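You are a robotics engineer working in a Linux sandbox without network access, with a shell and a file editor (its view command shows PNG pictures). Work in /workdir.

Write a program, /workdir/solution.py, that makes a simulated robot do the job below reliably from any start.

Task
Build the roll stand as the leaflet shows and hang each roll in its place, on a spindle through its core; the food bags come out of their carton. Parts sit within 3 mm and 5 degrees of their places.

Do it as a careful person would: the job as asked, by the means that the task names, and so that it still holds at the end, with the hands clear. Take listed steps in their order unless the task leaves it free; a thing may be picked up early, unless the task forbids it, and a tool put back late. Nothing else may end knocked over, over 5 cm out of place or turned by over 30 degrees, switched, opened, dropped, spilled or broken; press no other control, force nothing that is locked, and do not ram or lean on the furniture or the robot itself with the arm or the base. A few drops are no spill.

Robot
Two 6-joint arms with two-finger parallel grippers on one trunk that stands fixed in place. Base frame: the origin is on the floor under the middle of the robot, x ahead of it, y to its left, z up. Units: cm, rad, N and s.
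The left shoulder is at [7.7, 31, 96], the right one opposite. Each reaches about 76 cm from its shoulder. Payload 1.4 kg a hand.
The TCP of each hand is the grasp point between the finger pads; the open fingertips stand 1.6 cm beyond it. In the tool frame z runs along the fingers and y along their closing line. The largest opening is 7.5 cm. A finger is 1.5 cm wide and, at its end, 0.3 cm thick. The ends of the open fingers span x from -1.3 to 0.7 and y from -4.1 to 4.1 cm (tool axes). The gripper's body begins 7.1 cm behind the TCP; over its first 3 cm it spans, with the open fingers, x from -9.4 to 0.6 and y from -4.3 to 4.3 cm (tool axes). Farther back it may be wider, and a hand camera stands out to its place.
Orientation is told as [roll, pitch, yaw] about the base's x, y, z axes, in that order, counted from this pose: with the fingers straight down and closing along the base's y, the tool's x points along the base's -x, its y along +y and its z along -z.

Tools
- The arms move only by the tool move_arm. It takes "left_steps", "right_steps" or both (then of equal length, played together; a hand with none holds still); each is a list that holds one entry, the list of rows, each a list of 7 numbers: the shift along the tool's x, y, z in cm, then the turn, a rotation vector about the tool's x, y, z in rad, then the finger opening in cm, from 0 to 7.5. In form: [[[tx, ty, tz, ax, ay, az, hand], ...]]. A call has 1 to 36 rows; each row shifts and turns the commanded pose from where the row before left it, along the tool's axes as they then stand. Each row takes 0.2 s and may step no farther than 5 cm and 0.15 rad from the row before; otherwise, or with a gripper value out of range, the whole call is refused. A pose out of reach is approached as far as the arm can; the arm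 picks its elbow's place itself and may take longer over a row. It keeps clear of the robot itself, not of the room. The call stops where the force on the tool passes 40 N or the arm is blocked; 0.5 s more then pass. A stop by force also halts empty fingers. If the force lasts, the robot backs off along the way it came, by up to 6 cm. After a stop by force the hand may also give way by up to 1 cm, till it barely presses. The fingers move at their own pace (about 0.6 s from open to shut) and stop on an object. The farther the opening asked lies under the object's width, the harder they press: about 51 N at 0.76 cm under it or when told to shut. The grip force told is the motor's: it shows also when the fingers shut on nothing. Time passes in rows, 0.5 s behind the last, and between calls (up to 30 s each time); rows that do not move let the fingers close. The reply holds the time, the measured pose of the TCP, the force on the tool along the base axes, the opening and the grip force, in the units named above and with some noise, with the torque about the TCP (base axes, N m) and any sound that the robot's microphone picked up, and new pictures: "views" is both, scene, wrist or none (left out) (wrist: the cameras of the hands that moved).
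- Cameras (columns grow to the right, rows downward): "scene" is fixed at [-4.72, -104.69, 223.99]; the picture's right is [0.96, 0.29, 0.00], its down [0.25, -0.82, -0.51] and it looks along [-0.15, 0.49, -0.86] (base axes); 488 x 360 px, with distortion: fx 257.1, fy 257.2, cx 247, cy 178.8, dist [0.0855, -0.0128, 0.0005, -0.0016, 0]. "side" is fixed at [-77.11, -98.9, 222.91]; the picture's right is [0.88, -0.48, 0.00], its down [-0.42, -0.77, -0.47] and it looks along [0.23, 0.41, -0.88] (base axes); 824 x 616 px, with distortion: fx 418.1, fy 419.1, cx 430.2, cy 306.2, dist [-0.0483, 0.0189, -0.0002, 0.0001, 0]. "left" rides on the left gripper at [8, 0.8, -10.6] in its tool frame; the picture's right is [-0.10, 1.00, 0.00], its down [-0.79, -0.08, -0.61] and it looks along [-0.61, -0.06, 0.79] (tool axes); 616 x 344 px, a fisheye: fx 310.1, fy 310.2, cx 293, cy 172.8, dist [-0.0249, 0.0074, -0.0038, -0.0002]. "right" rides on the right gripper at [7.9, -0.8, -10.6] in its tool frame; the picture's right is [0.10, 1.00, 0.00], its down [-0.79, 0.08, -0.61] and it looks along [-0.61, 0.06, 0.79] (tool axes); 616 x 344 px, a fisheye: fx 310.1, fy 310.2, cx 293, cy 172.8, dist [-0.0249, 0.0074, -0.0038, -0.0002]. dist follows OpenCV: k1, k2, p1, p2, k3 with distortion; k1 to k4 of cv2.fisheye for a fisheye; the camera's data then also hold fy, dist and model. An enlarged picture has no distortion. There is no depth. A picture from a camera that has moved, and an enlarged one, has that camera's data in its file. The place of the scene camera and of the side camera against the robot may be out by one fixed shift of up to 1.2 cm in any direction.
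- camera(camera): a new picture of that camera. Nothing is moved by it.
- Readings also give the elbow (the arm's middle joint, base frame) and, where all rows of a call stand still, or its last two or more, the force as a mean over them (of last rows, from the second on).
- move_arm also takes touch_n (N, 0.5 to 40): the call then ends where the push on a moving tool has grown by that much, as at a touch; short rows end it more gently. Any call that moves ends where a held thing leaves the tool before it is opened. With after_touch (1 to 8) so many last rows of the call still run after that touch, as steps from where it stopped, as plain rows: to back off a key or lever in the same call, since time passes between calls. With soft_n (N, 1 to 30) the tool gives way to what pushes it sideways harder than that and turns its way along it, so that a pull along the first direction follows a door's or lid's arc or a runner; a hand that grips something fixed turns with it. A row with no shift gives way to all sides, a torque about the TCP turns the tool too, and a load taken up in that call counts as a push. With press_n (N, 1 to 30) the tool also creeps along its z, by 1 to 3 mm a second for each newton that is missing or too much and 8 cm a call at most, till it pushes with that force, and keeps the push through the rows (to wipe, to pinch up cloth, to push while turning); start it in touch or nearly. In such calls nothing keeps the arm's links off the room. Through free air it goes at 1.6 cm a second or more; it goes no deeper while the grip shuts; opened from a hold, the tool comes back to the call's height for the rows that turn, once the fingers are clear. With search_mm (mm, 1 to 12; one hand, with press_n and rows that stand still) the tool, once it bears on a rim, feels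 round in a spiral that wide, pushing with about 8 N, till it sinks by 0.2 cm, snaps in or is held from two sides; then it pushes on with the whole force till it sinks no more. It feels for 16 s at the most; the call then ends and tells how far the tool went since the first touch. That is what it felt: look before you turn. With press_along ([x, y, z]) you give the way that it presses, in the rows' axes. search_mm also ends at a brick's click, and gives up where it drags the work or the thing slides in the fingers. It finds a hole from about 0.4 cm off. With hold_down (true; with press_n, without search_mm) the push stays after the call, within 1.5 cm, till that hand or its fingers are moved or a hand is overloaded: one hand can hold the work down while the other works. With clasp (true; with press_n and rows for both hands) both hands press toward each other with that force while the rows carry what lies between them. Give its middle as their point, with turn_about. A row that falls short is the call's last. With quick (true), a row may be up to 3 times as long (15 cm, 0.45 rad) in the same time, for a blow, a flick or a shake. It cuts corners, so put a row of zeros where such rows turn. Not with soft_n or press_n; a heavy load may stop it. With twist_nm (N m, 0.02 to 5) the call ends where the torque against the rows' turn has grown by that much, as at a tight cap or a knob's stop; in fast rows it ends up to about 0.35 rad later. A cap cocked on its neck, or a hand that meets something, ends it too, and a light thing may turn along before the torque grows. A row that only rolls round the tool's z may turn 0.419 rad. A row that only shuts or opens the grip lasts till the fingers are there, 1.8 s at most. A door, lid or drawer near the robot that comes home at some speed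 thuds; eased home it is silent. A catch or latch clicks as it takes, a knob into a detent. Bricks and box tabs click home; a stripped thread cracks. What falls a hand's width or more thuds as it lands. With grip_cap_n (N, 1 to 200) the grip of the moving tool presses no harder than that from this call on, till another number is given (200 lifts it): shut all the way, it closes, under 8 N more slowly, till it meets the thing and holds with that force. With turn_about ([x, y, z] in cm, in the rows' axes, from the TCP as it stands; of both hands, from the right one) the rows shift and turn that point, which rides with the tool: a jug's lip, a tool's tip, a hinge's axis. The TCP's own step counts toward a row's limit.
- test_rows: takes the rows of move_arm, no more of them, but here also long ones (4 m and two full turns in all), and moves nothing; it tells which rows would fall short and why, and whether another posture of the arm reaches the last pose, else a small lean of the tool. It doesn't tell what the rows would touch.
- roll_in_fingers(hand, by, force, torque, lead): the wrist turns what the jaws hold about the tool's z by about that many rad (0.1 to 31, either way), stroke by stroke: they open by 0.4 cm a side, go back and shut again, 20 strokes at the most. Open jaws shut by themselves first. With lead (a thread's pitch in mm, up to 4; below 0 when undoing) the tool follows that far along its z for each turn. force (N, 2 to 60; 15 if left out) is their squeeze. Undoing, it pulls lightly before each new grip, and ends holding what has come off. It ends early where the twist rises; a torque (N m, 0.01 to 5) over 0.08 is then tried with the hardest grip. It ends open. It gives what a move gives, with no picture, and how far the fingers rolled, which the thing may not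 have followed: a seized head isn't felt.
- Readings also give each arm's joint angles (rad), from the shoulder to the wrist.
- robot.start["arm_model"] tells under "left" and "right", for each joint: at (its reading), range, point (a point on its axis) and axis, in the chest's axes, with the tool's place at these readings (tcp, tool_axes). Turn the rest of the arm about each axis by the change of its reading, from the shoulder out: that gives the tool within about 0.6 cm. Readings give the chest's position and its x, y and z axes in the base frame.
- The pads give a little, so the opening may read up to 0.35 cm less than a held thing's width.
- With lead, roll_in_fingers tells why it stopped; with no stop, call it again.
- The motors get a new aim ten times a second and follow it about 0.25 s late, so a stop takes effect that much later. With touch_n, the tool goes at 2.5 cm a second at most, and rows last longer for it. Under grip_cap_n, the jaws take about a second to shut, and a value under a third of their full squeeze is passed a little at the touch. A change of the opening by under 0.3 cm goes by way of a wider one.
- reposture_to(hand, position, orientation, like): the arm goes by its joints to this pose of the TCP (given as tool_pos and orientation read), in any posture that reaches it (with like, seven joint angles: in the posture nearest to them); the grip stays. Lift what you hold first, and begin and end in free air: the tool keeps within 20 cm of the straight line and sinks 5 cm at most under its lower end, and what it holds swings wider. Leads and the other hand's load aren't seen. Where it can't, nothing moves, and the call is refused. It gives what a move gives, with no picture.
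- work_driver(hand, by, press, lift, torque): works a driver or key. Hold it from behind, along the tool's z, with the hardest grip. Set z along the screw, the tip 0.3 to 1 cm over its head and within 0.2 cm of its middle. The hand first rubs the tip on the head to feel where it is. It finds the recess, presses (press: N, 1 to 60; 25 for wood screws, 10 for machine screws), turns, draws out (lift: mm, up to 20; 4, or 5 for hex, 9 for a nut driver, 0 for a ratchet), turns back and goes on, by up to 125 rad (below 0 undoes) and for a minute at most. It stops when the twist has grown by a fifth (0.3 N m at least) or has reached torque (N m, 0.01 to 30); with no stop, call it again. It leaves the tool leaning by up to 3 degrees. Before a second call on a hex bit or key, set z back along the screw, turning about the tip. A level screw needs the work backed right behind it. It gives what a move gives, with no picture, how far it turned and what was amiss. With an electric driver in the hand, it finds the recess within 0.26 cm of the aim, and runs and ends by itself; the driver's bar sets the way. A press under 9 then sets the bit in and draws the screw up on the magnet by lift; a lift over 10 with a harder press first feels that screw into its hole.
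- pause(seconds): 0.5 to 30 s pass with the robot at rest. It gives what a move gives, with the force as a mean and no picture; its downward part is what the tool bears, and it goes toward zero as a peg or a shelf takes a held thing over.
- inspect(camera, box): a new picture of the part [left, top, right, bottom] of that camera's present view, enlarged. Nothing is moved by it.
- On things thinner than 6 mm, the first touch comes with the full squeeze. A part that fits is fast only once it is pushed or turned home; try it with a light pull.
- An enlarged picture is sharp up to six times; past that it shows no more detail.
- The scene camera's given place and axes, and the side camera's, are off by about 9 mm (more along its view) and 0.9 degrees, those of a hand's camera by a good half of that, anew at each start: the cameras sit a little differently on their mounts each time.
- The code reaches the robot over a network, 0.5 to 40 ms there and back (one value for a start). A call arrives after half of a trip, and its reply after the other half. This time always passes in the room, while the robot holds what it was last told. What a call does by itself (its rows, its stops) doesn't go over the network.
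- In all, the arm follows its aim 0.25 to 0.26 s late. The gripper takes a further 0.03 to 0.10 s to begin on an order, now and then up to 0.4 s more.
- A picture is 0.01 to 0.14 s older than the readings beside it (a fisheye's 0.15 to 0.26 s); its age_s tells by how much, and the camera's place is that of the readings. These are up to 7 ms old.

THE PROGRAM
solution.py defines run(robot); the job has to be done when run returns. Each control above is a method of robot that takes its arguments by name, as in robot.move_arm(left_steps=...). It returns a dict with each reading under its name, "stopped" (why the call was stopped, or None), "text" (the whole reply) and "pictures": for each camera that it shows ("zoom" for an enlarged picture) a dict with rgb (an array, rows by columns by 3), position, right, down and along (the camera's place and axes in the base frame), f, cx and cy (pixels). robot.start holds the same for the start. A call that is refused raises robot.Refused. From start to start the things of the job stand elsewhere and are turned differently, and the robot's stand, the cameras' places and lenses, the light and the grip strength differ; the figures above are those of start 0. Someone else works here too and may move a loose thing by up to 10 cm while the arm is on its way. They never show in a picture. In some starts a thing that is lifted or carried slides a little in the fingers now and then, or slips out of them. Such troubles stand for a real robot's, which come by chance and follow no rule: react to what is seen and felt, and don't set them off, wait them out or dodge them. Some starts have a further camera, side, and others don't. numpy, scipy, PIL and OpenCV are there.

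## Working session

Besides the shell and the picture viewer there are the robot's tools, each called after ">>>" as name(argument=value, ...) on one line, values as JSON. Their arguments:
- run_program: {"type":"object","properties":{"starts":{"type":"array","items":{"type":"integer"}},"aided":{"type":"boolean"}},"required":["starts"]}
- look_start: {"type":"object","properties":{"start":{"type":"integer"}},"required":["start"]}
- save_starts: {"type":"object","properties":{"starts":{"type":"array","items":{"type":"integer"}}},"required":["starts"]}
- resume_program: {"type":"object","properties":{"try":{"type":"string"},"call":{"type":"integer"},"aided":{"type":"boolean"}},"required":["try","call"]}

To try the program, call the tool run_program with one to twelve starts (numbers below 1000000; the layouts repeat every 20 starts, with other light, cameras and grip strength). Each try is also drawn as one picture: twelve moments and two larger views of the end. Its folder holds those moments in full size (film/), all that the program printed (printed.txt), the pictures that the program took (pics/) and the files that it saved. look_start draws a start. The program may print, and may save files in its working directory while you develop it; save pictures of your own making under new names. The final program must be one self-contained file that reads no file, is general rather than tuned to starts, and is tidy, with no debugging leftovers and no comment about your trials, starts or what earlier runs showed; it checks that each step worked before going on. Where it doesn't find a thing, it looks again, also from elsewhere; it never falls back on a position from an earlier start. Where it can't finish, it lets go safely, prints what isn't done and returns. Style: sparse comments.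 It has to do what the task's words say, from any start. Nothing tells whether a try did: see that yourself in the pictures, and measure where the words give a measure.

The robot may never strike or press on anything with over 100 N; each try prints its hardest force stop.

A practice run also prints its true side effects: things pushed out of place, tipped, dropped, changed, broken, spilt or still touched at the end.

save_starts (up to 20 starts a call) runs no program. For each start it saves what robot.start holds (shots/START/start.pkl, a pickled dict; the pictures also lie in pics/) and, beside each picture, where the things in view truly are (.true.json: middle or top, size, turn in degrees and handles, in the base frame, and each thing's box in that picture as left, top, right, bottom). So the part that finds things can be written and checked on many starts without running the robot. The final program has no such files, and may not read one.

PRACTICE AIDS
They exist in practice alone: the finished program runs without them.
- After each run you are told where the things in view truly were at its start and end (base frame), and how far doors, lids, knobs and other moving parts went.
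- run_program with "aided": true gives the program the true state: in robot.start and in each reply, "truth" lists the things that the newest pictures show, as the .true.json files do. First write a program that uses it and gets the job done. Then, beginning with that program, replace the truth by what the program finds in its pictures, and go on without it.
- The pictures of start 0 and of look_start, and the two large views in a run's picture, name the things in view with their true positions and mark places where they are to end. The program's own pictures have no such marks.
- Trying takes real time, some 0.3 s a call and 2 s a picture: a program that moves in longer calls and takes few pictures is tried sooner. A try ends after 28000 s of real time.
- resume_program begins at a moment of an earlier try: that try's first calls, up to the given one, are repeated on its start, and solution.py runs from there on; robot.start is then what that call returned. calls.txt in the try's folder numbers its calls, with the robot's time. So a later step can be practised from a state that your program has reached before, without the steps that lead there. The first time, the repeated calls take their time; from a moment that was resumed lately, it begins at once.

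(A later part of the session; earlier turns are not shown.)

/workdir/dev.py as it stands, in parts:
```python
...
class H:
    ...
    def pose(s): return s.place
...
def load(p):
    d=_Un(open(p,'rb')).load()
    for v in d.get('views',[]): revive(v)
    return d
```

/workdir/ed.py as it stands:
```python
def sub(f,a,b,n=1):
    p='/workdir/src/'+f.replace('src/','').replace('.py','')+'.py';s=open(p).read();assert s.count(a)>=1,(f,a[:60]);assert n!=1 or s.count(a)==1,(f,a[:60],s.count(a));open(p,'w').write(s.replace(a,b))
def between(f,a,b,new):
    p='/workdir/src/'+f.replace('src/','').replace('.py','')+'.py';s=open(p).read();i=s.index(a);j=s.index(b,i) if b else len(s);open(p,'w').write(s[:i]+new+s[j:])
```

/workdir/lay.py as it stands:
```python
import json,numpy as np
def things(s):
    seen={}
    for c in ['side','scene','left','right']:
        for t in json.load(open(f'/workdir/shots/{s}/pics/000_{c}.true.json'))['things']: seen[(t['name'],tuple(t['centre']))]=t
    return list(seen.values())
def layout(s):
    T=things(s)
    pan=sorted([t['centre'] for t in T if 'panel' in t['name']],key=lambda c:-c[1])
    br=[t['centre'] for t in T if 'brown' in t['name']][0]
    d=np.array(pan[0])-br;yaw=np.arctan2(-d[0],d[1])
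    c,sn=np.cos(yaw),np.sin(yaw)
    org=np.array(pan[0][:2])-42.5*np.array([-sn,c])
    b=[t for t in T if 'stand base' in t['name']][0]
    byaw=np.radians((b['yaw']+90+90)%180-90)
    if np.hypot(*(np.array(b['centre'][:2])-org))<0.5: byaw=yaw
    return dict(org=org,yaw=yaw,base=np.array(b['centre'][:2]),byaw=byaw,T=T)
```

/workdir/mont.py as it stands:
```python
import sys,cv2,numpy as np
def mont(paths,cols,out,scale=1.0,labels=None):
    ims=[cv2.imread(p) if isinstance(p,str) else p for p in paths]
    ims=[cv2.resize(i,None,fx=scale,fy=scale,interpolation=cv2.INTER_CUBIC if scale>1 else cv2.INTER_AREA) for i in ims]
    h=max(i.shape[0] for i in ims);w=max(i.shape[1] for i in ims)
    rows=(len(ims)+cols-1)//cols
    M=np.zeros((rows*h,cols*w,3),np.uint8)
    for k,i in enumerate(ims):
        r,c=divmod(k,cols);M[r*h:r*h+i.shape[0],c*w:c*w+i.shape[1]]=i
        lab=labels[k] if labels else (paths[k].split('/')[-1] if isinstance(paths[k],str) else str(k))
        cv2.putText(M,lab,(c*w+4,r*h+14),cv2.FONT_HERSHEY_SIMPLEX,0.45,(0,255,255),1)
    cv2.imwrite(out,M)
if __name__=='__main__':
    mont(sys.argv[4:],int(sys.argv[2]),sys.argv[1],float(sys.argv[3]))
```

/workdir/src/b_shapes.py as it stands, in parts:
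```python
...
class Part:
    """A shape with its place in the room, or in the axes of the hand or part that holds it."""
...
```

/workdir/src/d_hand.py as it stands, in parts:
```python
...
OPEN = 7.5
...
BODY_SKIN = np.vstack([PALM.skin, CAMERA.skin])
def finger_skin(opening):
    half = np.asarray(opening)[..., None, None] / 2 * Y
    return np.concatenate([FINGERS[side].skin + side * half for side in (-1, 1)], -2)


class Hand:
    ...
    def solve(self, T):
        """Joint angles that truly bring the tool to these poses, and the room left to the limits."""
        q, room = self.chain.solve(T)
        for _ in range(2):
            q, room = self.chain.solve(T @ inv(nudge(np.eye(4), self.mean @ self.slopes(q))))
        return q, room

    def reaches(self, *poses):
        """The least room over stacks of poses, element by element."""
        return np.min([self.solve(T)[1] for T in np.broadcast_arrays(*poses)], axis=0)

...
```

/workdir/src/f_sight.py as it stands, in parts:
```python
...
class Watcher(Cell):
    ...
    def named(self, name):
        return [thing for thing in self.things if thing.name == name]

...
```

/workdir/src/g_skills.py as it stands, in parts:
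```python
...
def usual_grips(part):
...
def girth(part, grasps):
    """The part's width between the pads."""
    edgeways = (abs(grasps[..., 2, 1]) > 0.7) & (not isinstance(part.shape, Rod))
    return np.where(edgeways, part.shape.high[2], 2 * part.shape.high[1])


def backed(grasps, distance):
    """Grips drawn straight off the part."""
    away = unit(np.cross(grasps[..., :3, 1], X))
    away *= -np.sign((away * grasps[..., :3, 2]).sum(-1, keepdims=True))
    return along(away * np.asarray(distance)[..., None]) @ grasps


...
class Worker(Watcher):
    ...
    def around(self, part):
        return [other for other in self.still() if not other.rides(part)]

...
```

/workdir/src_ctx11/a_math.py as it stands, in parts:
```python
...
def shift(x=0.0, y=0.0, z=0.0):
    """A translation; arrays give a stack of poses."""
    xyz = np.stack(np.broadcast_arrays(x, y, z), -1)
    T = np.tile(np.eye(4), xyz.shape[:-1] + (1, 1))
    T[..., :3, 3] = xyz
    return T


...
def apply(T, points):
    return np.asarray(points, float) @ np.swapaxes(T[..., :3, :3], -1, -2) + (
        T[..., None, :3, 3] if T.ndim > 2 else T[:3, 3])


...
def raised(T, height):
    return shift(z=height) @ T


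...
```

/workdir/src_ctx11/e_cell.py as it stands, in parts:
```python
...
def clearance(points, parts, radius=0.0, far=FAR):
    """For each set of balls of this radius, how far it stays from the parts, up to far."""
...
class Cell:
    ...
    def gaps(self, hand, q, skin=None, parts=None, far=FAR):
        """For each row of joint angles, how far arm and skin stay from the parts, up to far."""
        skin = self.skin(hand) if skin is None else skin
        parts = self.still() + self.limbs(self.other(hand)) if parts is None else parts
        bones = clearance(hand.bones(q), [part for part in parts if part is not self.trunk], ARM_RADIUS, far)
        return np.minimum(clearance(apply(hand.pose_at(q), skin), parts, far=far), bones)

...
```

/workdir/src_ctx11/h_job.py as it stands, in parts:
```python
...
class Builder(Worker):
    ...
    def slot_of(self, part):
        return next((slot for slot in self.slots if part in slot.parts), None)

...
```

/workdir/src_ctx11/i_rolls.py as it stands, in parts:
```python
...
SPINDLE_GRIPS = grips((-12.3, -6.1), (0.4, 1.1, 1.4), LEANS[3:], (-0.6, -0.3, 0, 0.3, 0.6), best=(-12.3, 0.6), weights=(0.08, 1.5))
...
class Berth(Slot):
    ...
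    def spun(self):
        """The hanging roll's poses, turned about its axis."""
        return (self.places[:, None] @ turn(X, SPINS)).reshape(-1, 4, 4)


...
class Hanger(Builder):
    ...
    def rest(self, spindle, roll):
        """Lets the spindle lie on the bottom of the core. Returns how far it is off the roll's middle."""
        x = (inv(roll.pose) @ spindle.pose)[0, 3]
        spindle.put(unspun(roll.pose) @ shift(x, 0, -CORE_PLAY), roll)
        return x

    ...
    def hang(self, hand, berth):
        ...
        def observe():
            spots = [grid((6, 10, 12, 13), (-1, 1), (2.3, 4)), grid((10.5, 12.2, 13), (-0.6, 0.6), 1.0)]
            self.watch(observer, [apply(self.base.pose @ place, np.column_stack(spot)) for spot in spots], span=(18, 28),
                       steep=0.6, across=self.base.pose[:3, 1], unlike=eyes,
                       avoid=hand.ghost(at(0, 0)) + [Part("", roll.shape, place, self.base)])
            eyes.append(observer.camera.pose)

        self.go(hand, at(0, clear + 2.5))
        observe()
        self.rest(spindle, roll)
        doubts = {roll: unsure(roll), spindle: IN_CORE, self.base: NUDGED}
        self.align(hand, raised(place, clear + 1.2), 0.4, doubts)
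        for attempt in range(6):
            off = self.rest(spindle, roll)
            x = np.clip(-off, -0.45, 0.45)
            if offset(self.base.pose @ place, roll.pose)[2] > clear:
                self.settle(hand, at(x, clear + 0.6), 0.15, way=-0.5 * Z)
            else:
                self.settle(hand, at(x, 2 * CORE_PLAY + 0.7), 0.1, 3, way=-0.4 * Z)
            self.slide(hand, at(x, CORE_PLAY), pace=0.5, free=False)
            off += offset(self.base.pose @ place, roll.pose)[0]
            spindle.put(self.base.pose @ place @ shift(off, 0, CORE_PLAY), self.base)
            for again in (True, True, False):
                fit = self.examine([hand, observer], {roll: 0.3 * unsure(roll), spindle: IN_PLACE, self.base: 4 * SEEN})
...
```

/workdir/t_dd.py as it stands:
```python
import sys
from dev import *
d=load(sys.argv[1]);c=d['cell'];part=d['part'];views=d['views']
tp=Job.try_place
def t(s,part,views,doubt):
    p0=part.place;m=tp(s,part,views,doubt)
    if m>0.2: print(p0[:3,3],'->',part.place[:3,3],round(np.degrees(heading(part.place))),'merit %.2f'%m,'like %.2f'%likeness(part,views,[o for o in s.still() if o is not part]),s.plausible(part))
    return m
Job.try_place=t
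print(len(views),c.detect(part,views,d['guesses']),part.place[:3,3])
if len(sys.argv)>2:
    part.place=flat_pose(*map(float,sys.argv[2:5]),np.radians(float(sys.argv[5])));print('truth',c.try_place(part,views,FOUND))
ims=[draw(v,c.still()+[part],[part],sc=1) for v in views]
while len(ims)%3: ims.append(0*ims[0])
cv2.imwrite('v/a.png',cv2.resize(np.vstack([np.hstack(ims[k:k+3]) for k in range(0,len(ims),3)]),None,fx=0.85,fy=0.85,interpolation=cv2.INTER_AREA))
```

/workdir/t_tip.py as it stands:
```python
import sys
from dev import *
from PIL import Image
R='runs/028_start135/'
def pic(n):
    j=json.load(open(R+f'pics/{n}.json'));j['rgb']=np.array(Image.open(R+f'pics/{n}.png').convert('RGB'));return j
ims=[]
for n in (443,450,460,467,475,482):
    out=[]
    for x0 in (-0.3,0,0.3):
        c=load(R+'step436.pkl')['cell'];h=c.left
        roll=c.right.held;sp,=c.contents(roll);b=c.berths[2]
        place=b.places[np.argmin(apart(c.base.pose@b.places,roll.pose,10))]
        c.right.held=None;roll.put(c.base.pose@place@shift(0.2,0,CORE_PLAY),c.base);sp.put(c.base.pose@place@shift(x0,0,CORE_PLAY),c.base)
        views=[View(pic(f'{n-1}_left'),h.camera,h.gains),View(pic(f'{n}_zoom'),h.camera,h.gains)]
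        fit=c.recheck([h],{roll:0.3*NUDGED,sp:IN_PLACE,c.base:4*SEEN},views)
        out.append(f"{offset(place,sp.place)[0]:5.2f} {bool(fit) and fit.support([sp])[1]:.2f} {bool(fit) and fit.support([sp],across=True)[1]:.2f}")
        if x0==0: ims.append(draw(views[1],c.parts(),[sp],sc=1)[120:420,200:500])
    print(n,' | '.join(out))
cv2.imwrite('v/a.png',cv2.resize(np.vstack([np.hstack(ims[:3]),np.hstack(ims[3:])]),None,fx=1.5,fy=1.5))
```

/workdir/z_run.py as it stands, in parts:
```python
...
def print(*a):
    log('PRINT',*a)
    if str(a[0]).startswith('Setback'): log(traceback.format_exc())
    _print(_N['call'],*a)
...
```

```bash
cd /workdir && sed -i -E "s/BROWN, taper=[0-9.]+\)/BROWN, taper=0.5)/" src/b_shapes.py; for n in 20 16 12; do sed -i -E "s/self.rims = rings\(ends, [^)]*\)/self.rims = rings(ends, $n if taper else 32)/" src/b_shapes.py; echo $n; python3 t_tip.py; done
```

```text
20
443  0.00 0.94 0.88 |  0.04 0.96 0.98 |  0.21 0.93 0.87
450 -0.16 0.93 0.89 | -0.15 0.93 0.89 |  0.29 0.80 0.91
460  0.02 0.91 0.72 |  0.03 0.91 0.71 |  0.28 0.86 0.81
467 -0.18 0.92 0.87 | -0.17 0.92 0.87 |  0.30 0.78 0.88
475 -0.41 0.92 0.87 | -0.41 0.92 0.88 |  0.31 0.67 0.88
482 -0.69 0.90 0.88 | -0.00 0.00 0.00 |  0.30 0.00 0.00
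16
443  0.01 0.95 0.92 |  0.03 0.94 0.86 |  0.19 0.91 0.86
450 -0.16 0.95 0.90 | -0.15 0.94 0.90 |  0.29 0.78 0.83
460  0.02 0.94 0.79 |  0.03 0.91 0.77 |  0.27 0.89 0.92
467 -0.18 0.94 0.93 | -0.17 0.94 0.93 |  0.30 0.76 0.84
475 -0.41 0.94 1.00 | -0.41 0.94 1.00 |  0.31 0.67 0.92
482 -0.69 0.93 1.00 | -0.00 0.00 0.00 |  0.30 0.00 0.00
12
443  0.02 0.93 0.80 |  0.05 0.88 0.67 |  0.20 0.91 0.86
450 -0.16 0.95 0.91 | -0.15 0.93 0.91 |  0.28 0.78 0.90
460  0.03 0.93 0.78 |  0.04 0.91 0.78 |  0.27 0.91 1.00
467 -0.18 0.93 0.92 | -0.17 0.93 0.92 |  0.30 0.76 0.90
475 -0.41 0.95 1.00 | -0.40 0.95 1.00 |  0.31 0.66 0.90
482 -0.68 0.91 0.92 | -0.00 0.00 0.00 |  0.30 0.00 0.00
```

```bash
cd /workdir && sed -i -E "s/self.rims = rings\(ends, [^)]*\)/self.rims = rings(ends, 20 if taper else 32)/" src/b_shapes.py && cp src_ctx11/c_vision.py src/c_vision.py && cat > e.py <<'E'
from ed import *
sub('i_rolls','''            off = self.rest(spindle, roll)
            x = np.clip(-off, -0.45, 0.45)
''','''            if attempt == 3:
                observe()
            off = self.rest(spindle, roll)
            x = np.clip(-off, -0.45, 0.45)
''')
E
python3 e.py; python3 t_tip.py; python3 lg.py 028_start135 1 494 520 | cut -c1-170 | grep -v -E "fit[0-9]"; python3 lg.py 028_start129 1 205 300 | cut -c1-170 | grep -E "TAKE|STEP|!!|RECOV|FOUND|put_|RELEASE|line_up|hang"
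```

```text
443  0.00 0.94 0.88 |  0.04 0.96 0.98 |  0.21 0.93 0.87
450 -0.16 0.93 0.89 | -0.15 0.93 0.89 |  0.29 0.80 0.91
460  0.02 0.91 0.72 |  0.03 0.91 0.71 |  0.28 0.86 0.81
467 -0.18 0.92 0.87 | -0.17 0.92 0.87 |  0.30 0.78 0.88
475 -0.41 0.92 0.87 | -0.41 0.92 0.88 |  0.31 0.67 0.88
482 -0.69 0.90 0.88 | -0.00 0.00 0.00 |  0.30 0.00 0.00
== runs/028_start135/log.txt
494 watch left
494 slide right ..(25.3,-48.7,77.3|-179,17,-178) ->  off (0.08,0.34,-0.2|0.4,0,0.4) F 2,-1,-2 w 4.02
496 lift right
496 slide right (25.3,-48.4,84.1|-180,17,-178) ->  off (-0.38,0.3,-0.25|0.6,0.7,-0.1) F 0,1,-3 w 4.02
497 forget spindle
497 !! load no hand can bring the spindle to its place
497 PRINT Setback: no hand can bring the spindle to its place.
497 RECOVER 1 t=1160
499 seek left white
500 seek left base
501 watch left
503 find spindle
503 scan
504 watch left
506 FOUND spindle (7.9,51.9,-0.8|0,0,163)
506 STEP t=1178
506 load white roll
506 TAKE left spindle x-6.1 z1.4 l0.1 s0.0
507 go left (51.1,46.7,78.3|-180,6,165) ->  off (-0.11,0.02,0.1|0.4,-0.2,-0.3) F 1,0,1 w 7.51
509 seek left spindle
510 RELOCATE spindle (-0.05,0.02,-0.27|0,-1.7,-0.2) -> True -> True
512 slide left (51.1,46.7,75.4|-180,5,164) ->  off (-0.07,-0.09,0.15|-0.1,0.3,-0.1) F 3,0,2 w 1.89
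516 lift left
516 slide left (51.1,46.8,78.5|180,5,165) ->  off (0.13,-0.03,-0.98|-0.1,0.1,-0.1) F -4,-1,-1 w 1.05
517 thread white spindle
517 line_up white (-6.2,0,1.7|180,6,180) 26.04
517 go left (47.6,37.3,94.4|152,5,92) ->  off (0.05,-0.06,-0.02|-0.2,-0.3,0.4) F 6,1,2 w 1.05
518 go right (51.4,-2.5,93.1|-151,15,-77) ->  off (-0.01,-0.75,-0.42|-1.1,1,-0.2) F -2,-2,-2 w 4.02
519 show left (48.5,26.6,93.4|153,6,92)
519 go left (58.2,16.9,103.1|153,6,92) ->  off (0,0.02,0.02|-0.2,0,-0.2) F -11,5,-5 w 1.05
210 !! load no hand can bring the silver to its place
210 RECOVER 1 t=824
217 FOUND carton (0.1,-40.8,0|0,0,0)
217 FOUND white (-5.7,-40.8,2.3|0,0,0)
217 FOUND silver (-0.2,-33.4,1.9|0,0,0)
217 STEP t=844
217 TAKE right silver x-2.0 z0.3 l0.3 s0.0
226 line_up silver (-5.9,0,0.4|180,12,180) 26.04
240 RELEASE spindle (6.76,-0.24,-0.22|0.6,-115.3,-137.9) F -1,3,0
243 line_up silver (-12.3,0,0.4|180,40,180) 9.83
245 TAKE left spindle x-12.3 z0.4 l0.7 s0.0
256 RELEASE spindle (0.19,-0.13,-0.37|-0.3,31.3,177.2) F 0,1,0
259 hang right silver roll
289 RELEASE silver (8.49,-0.05,10.41|0.4,-0.4,90) F 0,0,-1
295 STEP t=1005
295 TAKE right brown x-3.0 z0.3 l0.4 s0.0
```

```bash
cd /workdir && cat > t_why.py <<'E'
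import sys
from dev import *
def why(c,hand,part,options,stages,top=5):
    g,cost=options
    terms=[]
    own=clearance(apply(g, BODY_SKIN), [Part("", part.shape, shift())], far=1.4)-0.2
    tot=np.minimum(own,1)
    for st in stages:
        P,G=np.broadcast_arrays(st[:,None],g);T=P@G
        reach=hand.reaches(T, raised(T, 8.0), P @ backed(G, 5))
        fin=np.full(reach.shape,-9.);body=fin.copy();k=reach>-0.02
        if k.any():
            fin[k]=clearance(apply(T[k], finger_skin(np.minimum(girth(part, G[k]) + 0.7, OPEN))), c.around(part), far=0.5)
            body[k]=c.gaps(hand, hand.solve(T[k])[0], BODY_SKIN, c.around(part), 1.8)
        e=np.min([reach/0.14,(fin+.15)/.6,body/1.8],0);j=e.argmax(0);i=np.arange(len(g))
        terms.append(np.c_[reach[j,i],fin[j,i],body[j,i]]);tot=np.minimum(tot,e.max(0))
    for i in np.argsort(-tot)[:top]:
        gg=g[i];print('  ease %.2f own %.2f'%(tot[i],own[i]),'x %.1f z %.1f lean %.2f spin %.2f'%(-gg[0,3]*np.sign(gg[0,0]),gg[2,3],np.arcsin(-gg[0,2]*np.sign(gg[0,0])),np.arcsin(gg[2,1])),*[t[i] for t in terms])
if __name__=='__main__':
    c=load('runs/028_start135/step470.pkl')['cell']
    sp=[s for s in c.named('spindle') if not c.slot_of(s)][0];print(sp.place[:3,3],sp.pose[:3,3])
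    why(c,c.left,sp,SPINDLE_GRIPS,[sp.pose[None]]);print();why(c,c.left,sp,usual_grips(sp),[sp.pose[None]])
    import re
    for f in sorted(glob.glob('runs/028_start129/step2*.pkl'))[:2]:
        c=load(f)['cell'];print(f)
        if not c.named('silver'): continue
        r=c.named('silver')[0];print(r.place[:3,3],r.pose[:3,3],c.board.pose[:3,3],c.trunk.pose[:3,3])
        why(c,c.right,r,usual_grips(r),[r.pose[None],c.base.pose@c.berths[0].spun()])
E
python3 t_why.py; ls runs/028_start129/step*; python3 lg.py 028_start129 1 195 212 | cut -c1-170
```

```text
[ 8.83 53.14 -0.86] [57.89 46.39 73.84]
  ease -0.13 own 1.20 x -6.1 z 1.3 lean 0.50 spin 0.30 [ 0.81 -0.23 -0.07]
  ease -0.15 own 1.20 x -12.3 z 1.3 lean 0.10 spin 0.30 [ 0.71 -0.24  0.16]
  ease -0.16 own 1.20 x -6.1 z 1.3 lean 0.10 spin 0.30 [ 0.48 -0.25  1.8 ]
  ease -0.18 own 1.20 x -6.1 z 1.3 lean 0.40 spin 0.30 [ 0.74 -0.26  0.44]
  ease -0.19 own 1.20 x -6.1 z 1.3 lean 0.20 spin 0.30 [ 0.58 -0.27  1.53]

  ease 0.45 own 1.20 x 4.0 z 1.4 lean 0.60 spin 0.00 [0.34 0.16 0.8 ]
  ease 0.44 own 1.20 x 4.0 z 1.4 lean 0.50 spin 0.00 [0.16 0.11 1.  ]
  ease 0.35 own 1.20 x 2.0 z 1.4 lean 0.40 spin 0.00 [0.1  0.09 0.63]
  ease 0.30 own 1.20 x 4.0 z 1.4 lean 0.70 spin 0.00 [0.46 0.22 0.53]
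  ease 0.21 own 1.20 x 2.0 z 1.4 lean 0.50 spin 0.00 [0.31 0.12 0.37]
runs/028_start129/step200.pkl
[-21.29  15.12   0.5 ] [15.08 25.25 75.2 ] [36.91 10.91 74.7 ] [ 0.1  -0.24  0.  ]
  ease -3.85 own 1.20 x -8.0 z 0.3 lean 0.30 spin 0.40 [ 0.4  -2.46 -2.22] [0.67 0.5  1.8 ]
  ease -3.86 own 1.20 x -8.0 z 0.3 lean 0.20 spin 0.40 [ 0.22 -2.47 -2.14] [0.67 0.5  1.8 ]
  ease -3.86 own 1.20 x -7.0 z 0.3 lean 0.30 spin 0.40 [ 0.34 -2.47 -2.22] [0.71 0.5  1.8 ]
  ease -3.87 own 1.20 x -7.0 z 0.3 lean 0.20 spin 0.40 [ 0.1  -2.47 -2.15] [0.64 0.5  1.8 ]
  ease -3.87 own 1.20 x -6.0 z 0.3 lean 0.30 spin 0.40 [ 0.27 -2.47 -2.23] [0.68 0.5  1.8 ]
runs/028_start129/step210.pkl
runs/028_start129/step096.pkl
runs/028_start129/step123.pkl
runs/028_start129/step147.pkl
runs/028_start129/step175.pkl
runs/028_start129/step200.pkl
runs/028_start129/step210.pkl
runs/028_start129/step217.pkl
runs/028_start129/step295.pkl
runs/028_start129/step374.pkl
runs/028_start129/step451.pkl
runs/028_start129/step559.pkl
runs/028_start129/step577.pkl
== runs/028_start129/log.txt
196 fit73 2.4s 305:0.77 540:0.85
196 RELEASE rail (-12.14,0.08,4.74|0.1,-0.2,-89.9) F 0,1,5
196 let_go left base
198 slide left (24.6,10.6,85.9|-180,12,92) ->  off (0.1,-0.07,-0.12|-0.1,0,0.1) F 0,0,-1 w 4.28
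199 audit front rail
200 MOVED notched tie rail -12.2,0,6.2 tilt 0 near 12.3,0,11.6
200 fit74 1.6s 599:0.88 446:0.82
200 STEP t=788
200 load silver roll
200 TAKE left spindle x-6.1 z0.4 l0.2 s0.0
201 go left (30.2,28.6,83.9|-180,11,-178) ->  off (-0.09,0,-0.06|-0.1,0.2,0) F 3,2,1 w 7.52
203 seek left spindle
204 fit75 0.6s 824:0.94
206 slide left (30.2,28.6,77|180,12,-178) ->  off (-0.25,-0.03,-0.04|-0.2,0.5,0.1) F -2,0,1 w 2.66
209 lift left
209 slide left (30.3,28.6,79.8|180,12,-178) ->  off (0,0.05,0.01|0,-0.1,0) F 3,0,-3 w 1.08
210 forget silver
210 !! load no hand can bring the silver to its place
210 PRINT Setback: no hand can bring the silver to its place.
210 RECOVER 1 t=824
212 seek right spindle
```

```bash
cd /workdir && python3 lg.py 028_start129 1 0 100 | cut -c1-150 | grep -E "find|FOUND|WRONG|STEP|locate|calib|fit[1-6] "; ls runs/028_start129/det*
```

```text
0 find_board
3 calibrate left
5 fit1 0.7s 138:0.93 89:0.89 90:0.87
5 locate left
5 fit2 1.4s 844:0.97
5 fit3 1.8s 844:0.97
8 calibrate right
10 fit4 0.8s 122:0.96 84:0.86 85:0.98
10 locate right
10 fit5 2.0s 567:0.85
10 fit6 2.4s 565:0.85
31 find base
31 FOUND base (-0.1,0,-0.1|0,0,180)
31 find carton
63 NOTFOUND carton (0.3,-40.7,0|0,0,0)
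63 find silver
63 FOUND silver (-21.1,15.1,0.5|0,0,89)
63 WRONG silver (0,-33.4,1.8) tilt 0 h 3.5 err (-21.1,48.5,-1.3|-0.2)
63 find brown
63 FOUND brown (-0.1,-18.8,2.2|0,0,0)
63 find blue
63 FOUND blue (7.1,-25.8,2.1|0,-1,1)
63 find white
96 NOTFOUND white (-5.7,0,2.2|0,0,0)
96 STEP t=511
runs/028_start129/det031carton.pkl
runs/028_start129/det034carton.pkl
runs/028_start129/det036carton.pkl
runs/028_start129/det039carton.pkl
runs/028_start129/det042carton.pkl
runs/028_start129/det045carton.pkl
runs/028_start129/det048carton.pkl
runs/028_start129/det051carton.pkl
runs/028_start129/det054carton.pkl
runs/028_start129/det057carton.pkl
runs/028_start129/det060carton.pkl
runs/028_start129/det063blue.pkl
runs/028_start129/det063brown.pkl
runs/028_start129/det063carton.pkl
runs/028_start129/det063silver.pkl
runs/028_start129/det063white.pkl
runs/028_start129/det066white.pkl
runs/028_start129/det069white.pkl
runs/028_start129/det072white.pkl
runs/028_start129/det075white.pkl
runs/028_start129/det078white.pkl
runs/028_start129/det081white.pkl
runs/028_start129/det084white.pkl
runs/028_start129/det087white.pkl
runs/028_start129/det090white.pkl
runs/028_start129/det093white.pkl
runs/028_start129/det096white.pkl
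runs/028_start129/det217carton.pkl
runs/028_start129/det217silver.pkl
runs/028_start129/det217white.pkl
```

```bash
cd /workdir && python3 lg.py 028_start129 1 10 64 | grep fit | tr '\n' ';'; python3 t_dd.py runs/028_start129/det031carton.pkl 0.3 -40.7 0 0 | tail -8
```

```text
10 fit4 0.8s 122:0.96 84:0.86 85:0.98;10 fit5 2.0s 567:0.85;10 fit6 2.4s 565:0.85;10 fit7 2.3s 563:0.85;10 fit8 2.1s 561:0.76;10 fit9 2.0s 630:0.48;10 fit10 2.5s 555:0.84;10 fit11 3.6s 561:0.84;10 fit12 3.0s 556:0.84;10 fit13 2.7s 563:0.76;10 fit14 2.0s 606:0.51;10 fit15 2.1s 558:0.87;10 fit16 2.1s 572:0.82;10 fit17 1.7s 570:0.87;10 fit18 1.9s 557:0.77;10 fit19 2.0s 607:0.53;10 fit20 2.2s 561:0.81;13 fit21 0.3s 38:0.95;16 fit22 0.3s 34:0.05;19 fit23 0.3s 48:0.33;22 fit24 0.3s 42:0.06;25 fit25 0.9s 395:0.97;28 fit26 1.9s 811:0.96;31 fit27 2.2s 734:0.95;34 fit28 0.3s 48:0.21;36 fit29 0.2s 47:0.23;39 fit30 0.1s 48:0.27;42 fit31 0.2s 76:0.28;45 fit32 1.1s 654:0.98;48 fit33 1.1s 795:0.95;51 fit34 1.5s 1048:0.98;54 fit35 2.2s 905:0.95;57 fit36 0.4s 48:0.54;60 fit37 0.2s 152:0.98;63 fit38 0.7s 553:0.95;[ 19.35 -12.27   3.47] -> [ 20.56 -12.25   3.66] 90 merit 0.25 like 1.00 True
[ 19.36 -12.77   3.48] -> [ 20.53 -13.24   3.72] -91 merit 0.30 like 1.00 True
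[ -0.05 -34.02   0.43] -> [ -0.38 -34.2    1.84] 171 merit 0.27 like 1.00 True
[  0.45 -34.1    0.44] -> [ -0.33 -33.97   2.21] -5 merit 0.30 like 1.00 False
[-10.2  -40.74   0.  ] -> [ -9.12 -40.49   0.03] -167 merit 0.22 like 1.00 True
6 False [  0.3 -40.7   0. ]
[  0.3 -40.7   0. ] -> [ -0.81 -40.59   0.  ] 0 merit 0.34 like 1.00 True
truth 0.34180272952710455
```

View /workdir/v/a.png

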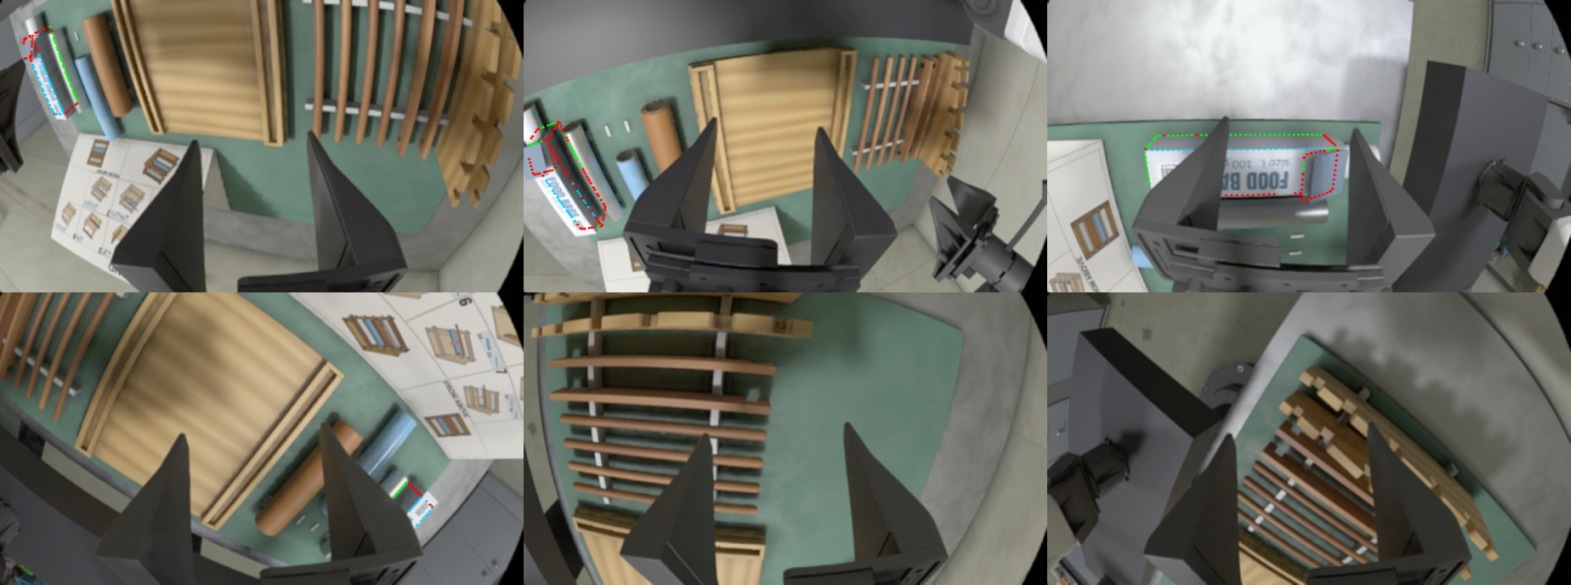

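```bash
cd /workdir && ls && wc -l src/*.py && cat build.sh
```

```text
base0.py
build.sh
calfit.pkl
coll.pkl
dev.py
dry.sh
e.py
ed.py
ends.py
fing.pkl
kin.py
lay.py
lg.py
log.txt
meas.py
mont.py
ov.py
pics
plot.py
reach.py
runs
shots
smoke.py
solution.py
src
src_ctx10
src_ctx11
src_ctx4
src_ctx5
src_ctx6
src_ctx7
src_ctx8
src_ctx9
st.py
start0
t_base.py
t_board.py
t_cal.py
t_cal2.py
t_cal3.py
t_cam.py
t_col.py
t_coll.py
t_coll2.py
t_dall.py
t_dd.py
t_dd2.py
t_dd3.py
t_det.py
t_err.py
t_f2.py
t_f3.py
t_f4.py
t_fing.py
t_fit.py
t_fr.py
t_gap.py
t_gap2.py
t_h1.py
t_job.py
t_kin.py
t_mos.py
t_p.py
t_p2.py
t_p3.py
t_park.py
t_plat.py
t_reach.py
t_roll.py
t_rr.py
t_rr2.py
t_rr3.py
t_rr4.py
t_tip.py
t_why.py
t_x.py
t_y.py
t_z.py
t_z2.py
tab.py
tab2.py
v
z_coll.py
z_coll2.py
z_dev.py
z_ins.py
z_run.py
z_survey.py
z_zoom.py
zm.py
   190 src/a_math.py
   224 src/b_shapes.py
   306 src/c_vision.py
   154 src/d_hand.py
   252 src/e_cell.py
   107 src/f_search.py
   414 src/f_sight.py
   350 src/g_skills.py
   168 src/h_job.py
   315 src/i_rolls.py
   143 src/j_run.py
  2623 total
#!/bin/bash
# build.sh [dev-suffix]  -> solution.py
cd /workdir; cat src/[a-y]_*.py $@ > solution.py; python3 -c "import ast;ast.parse(open('solution.py').read())" && wc -l solution.py
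```

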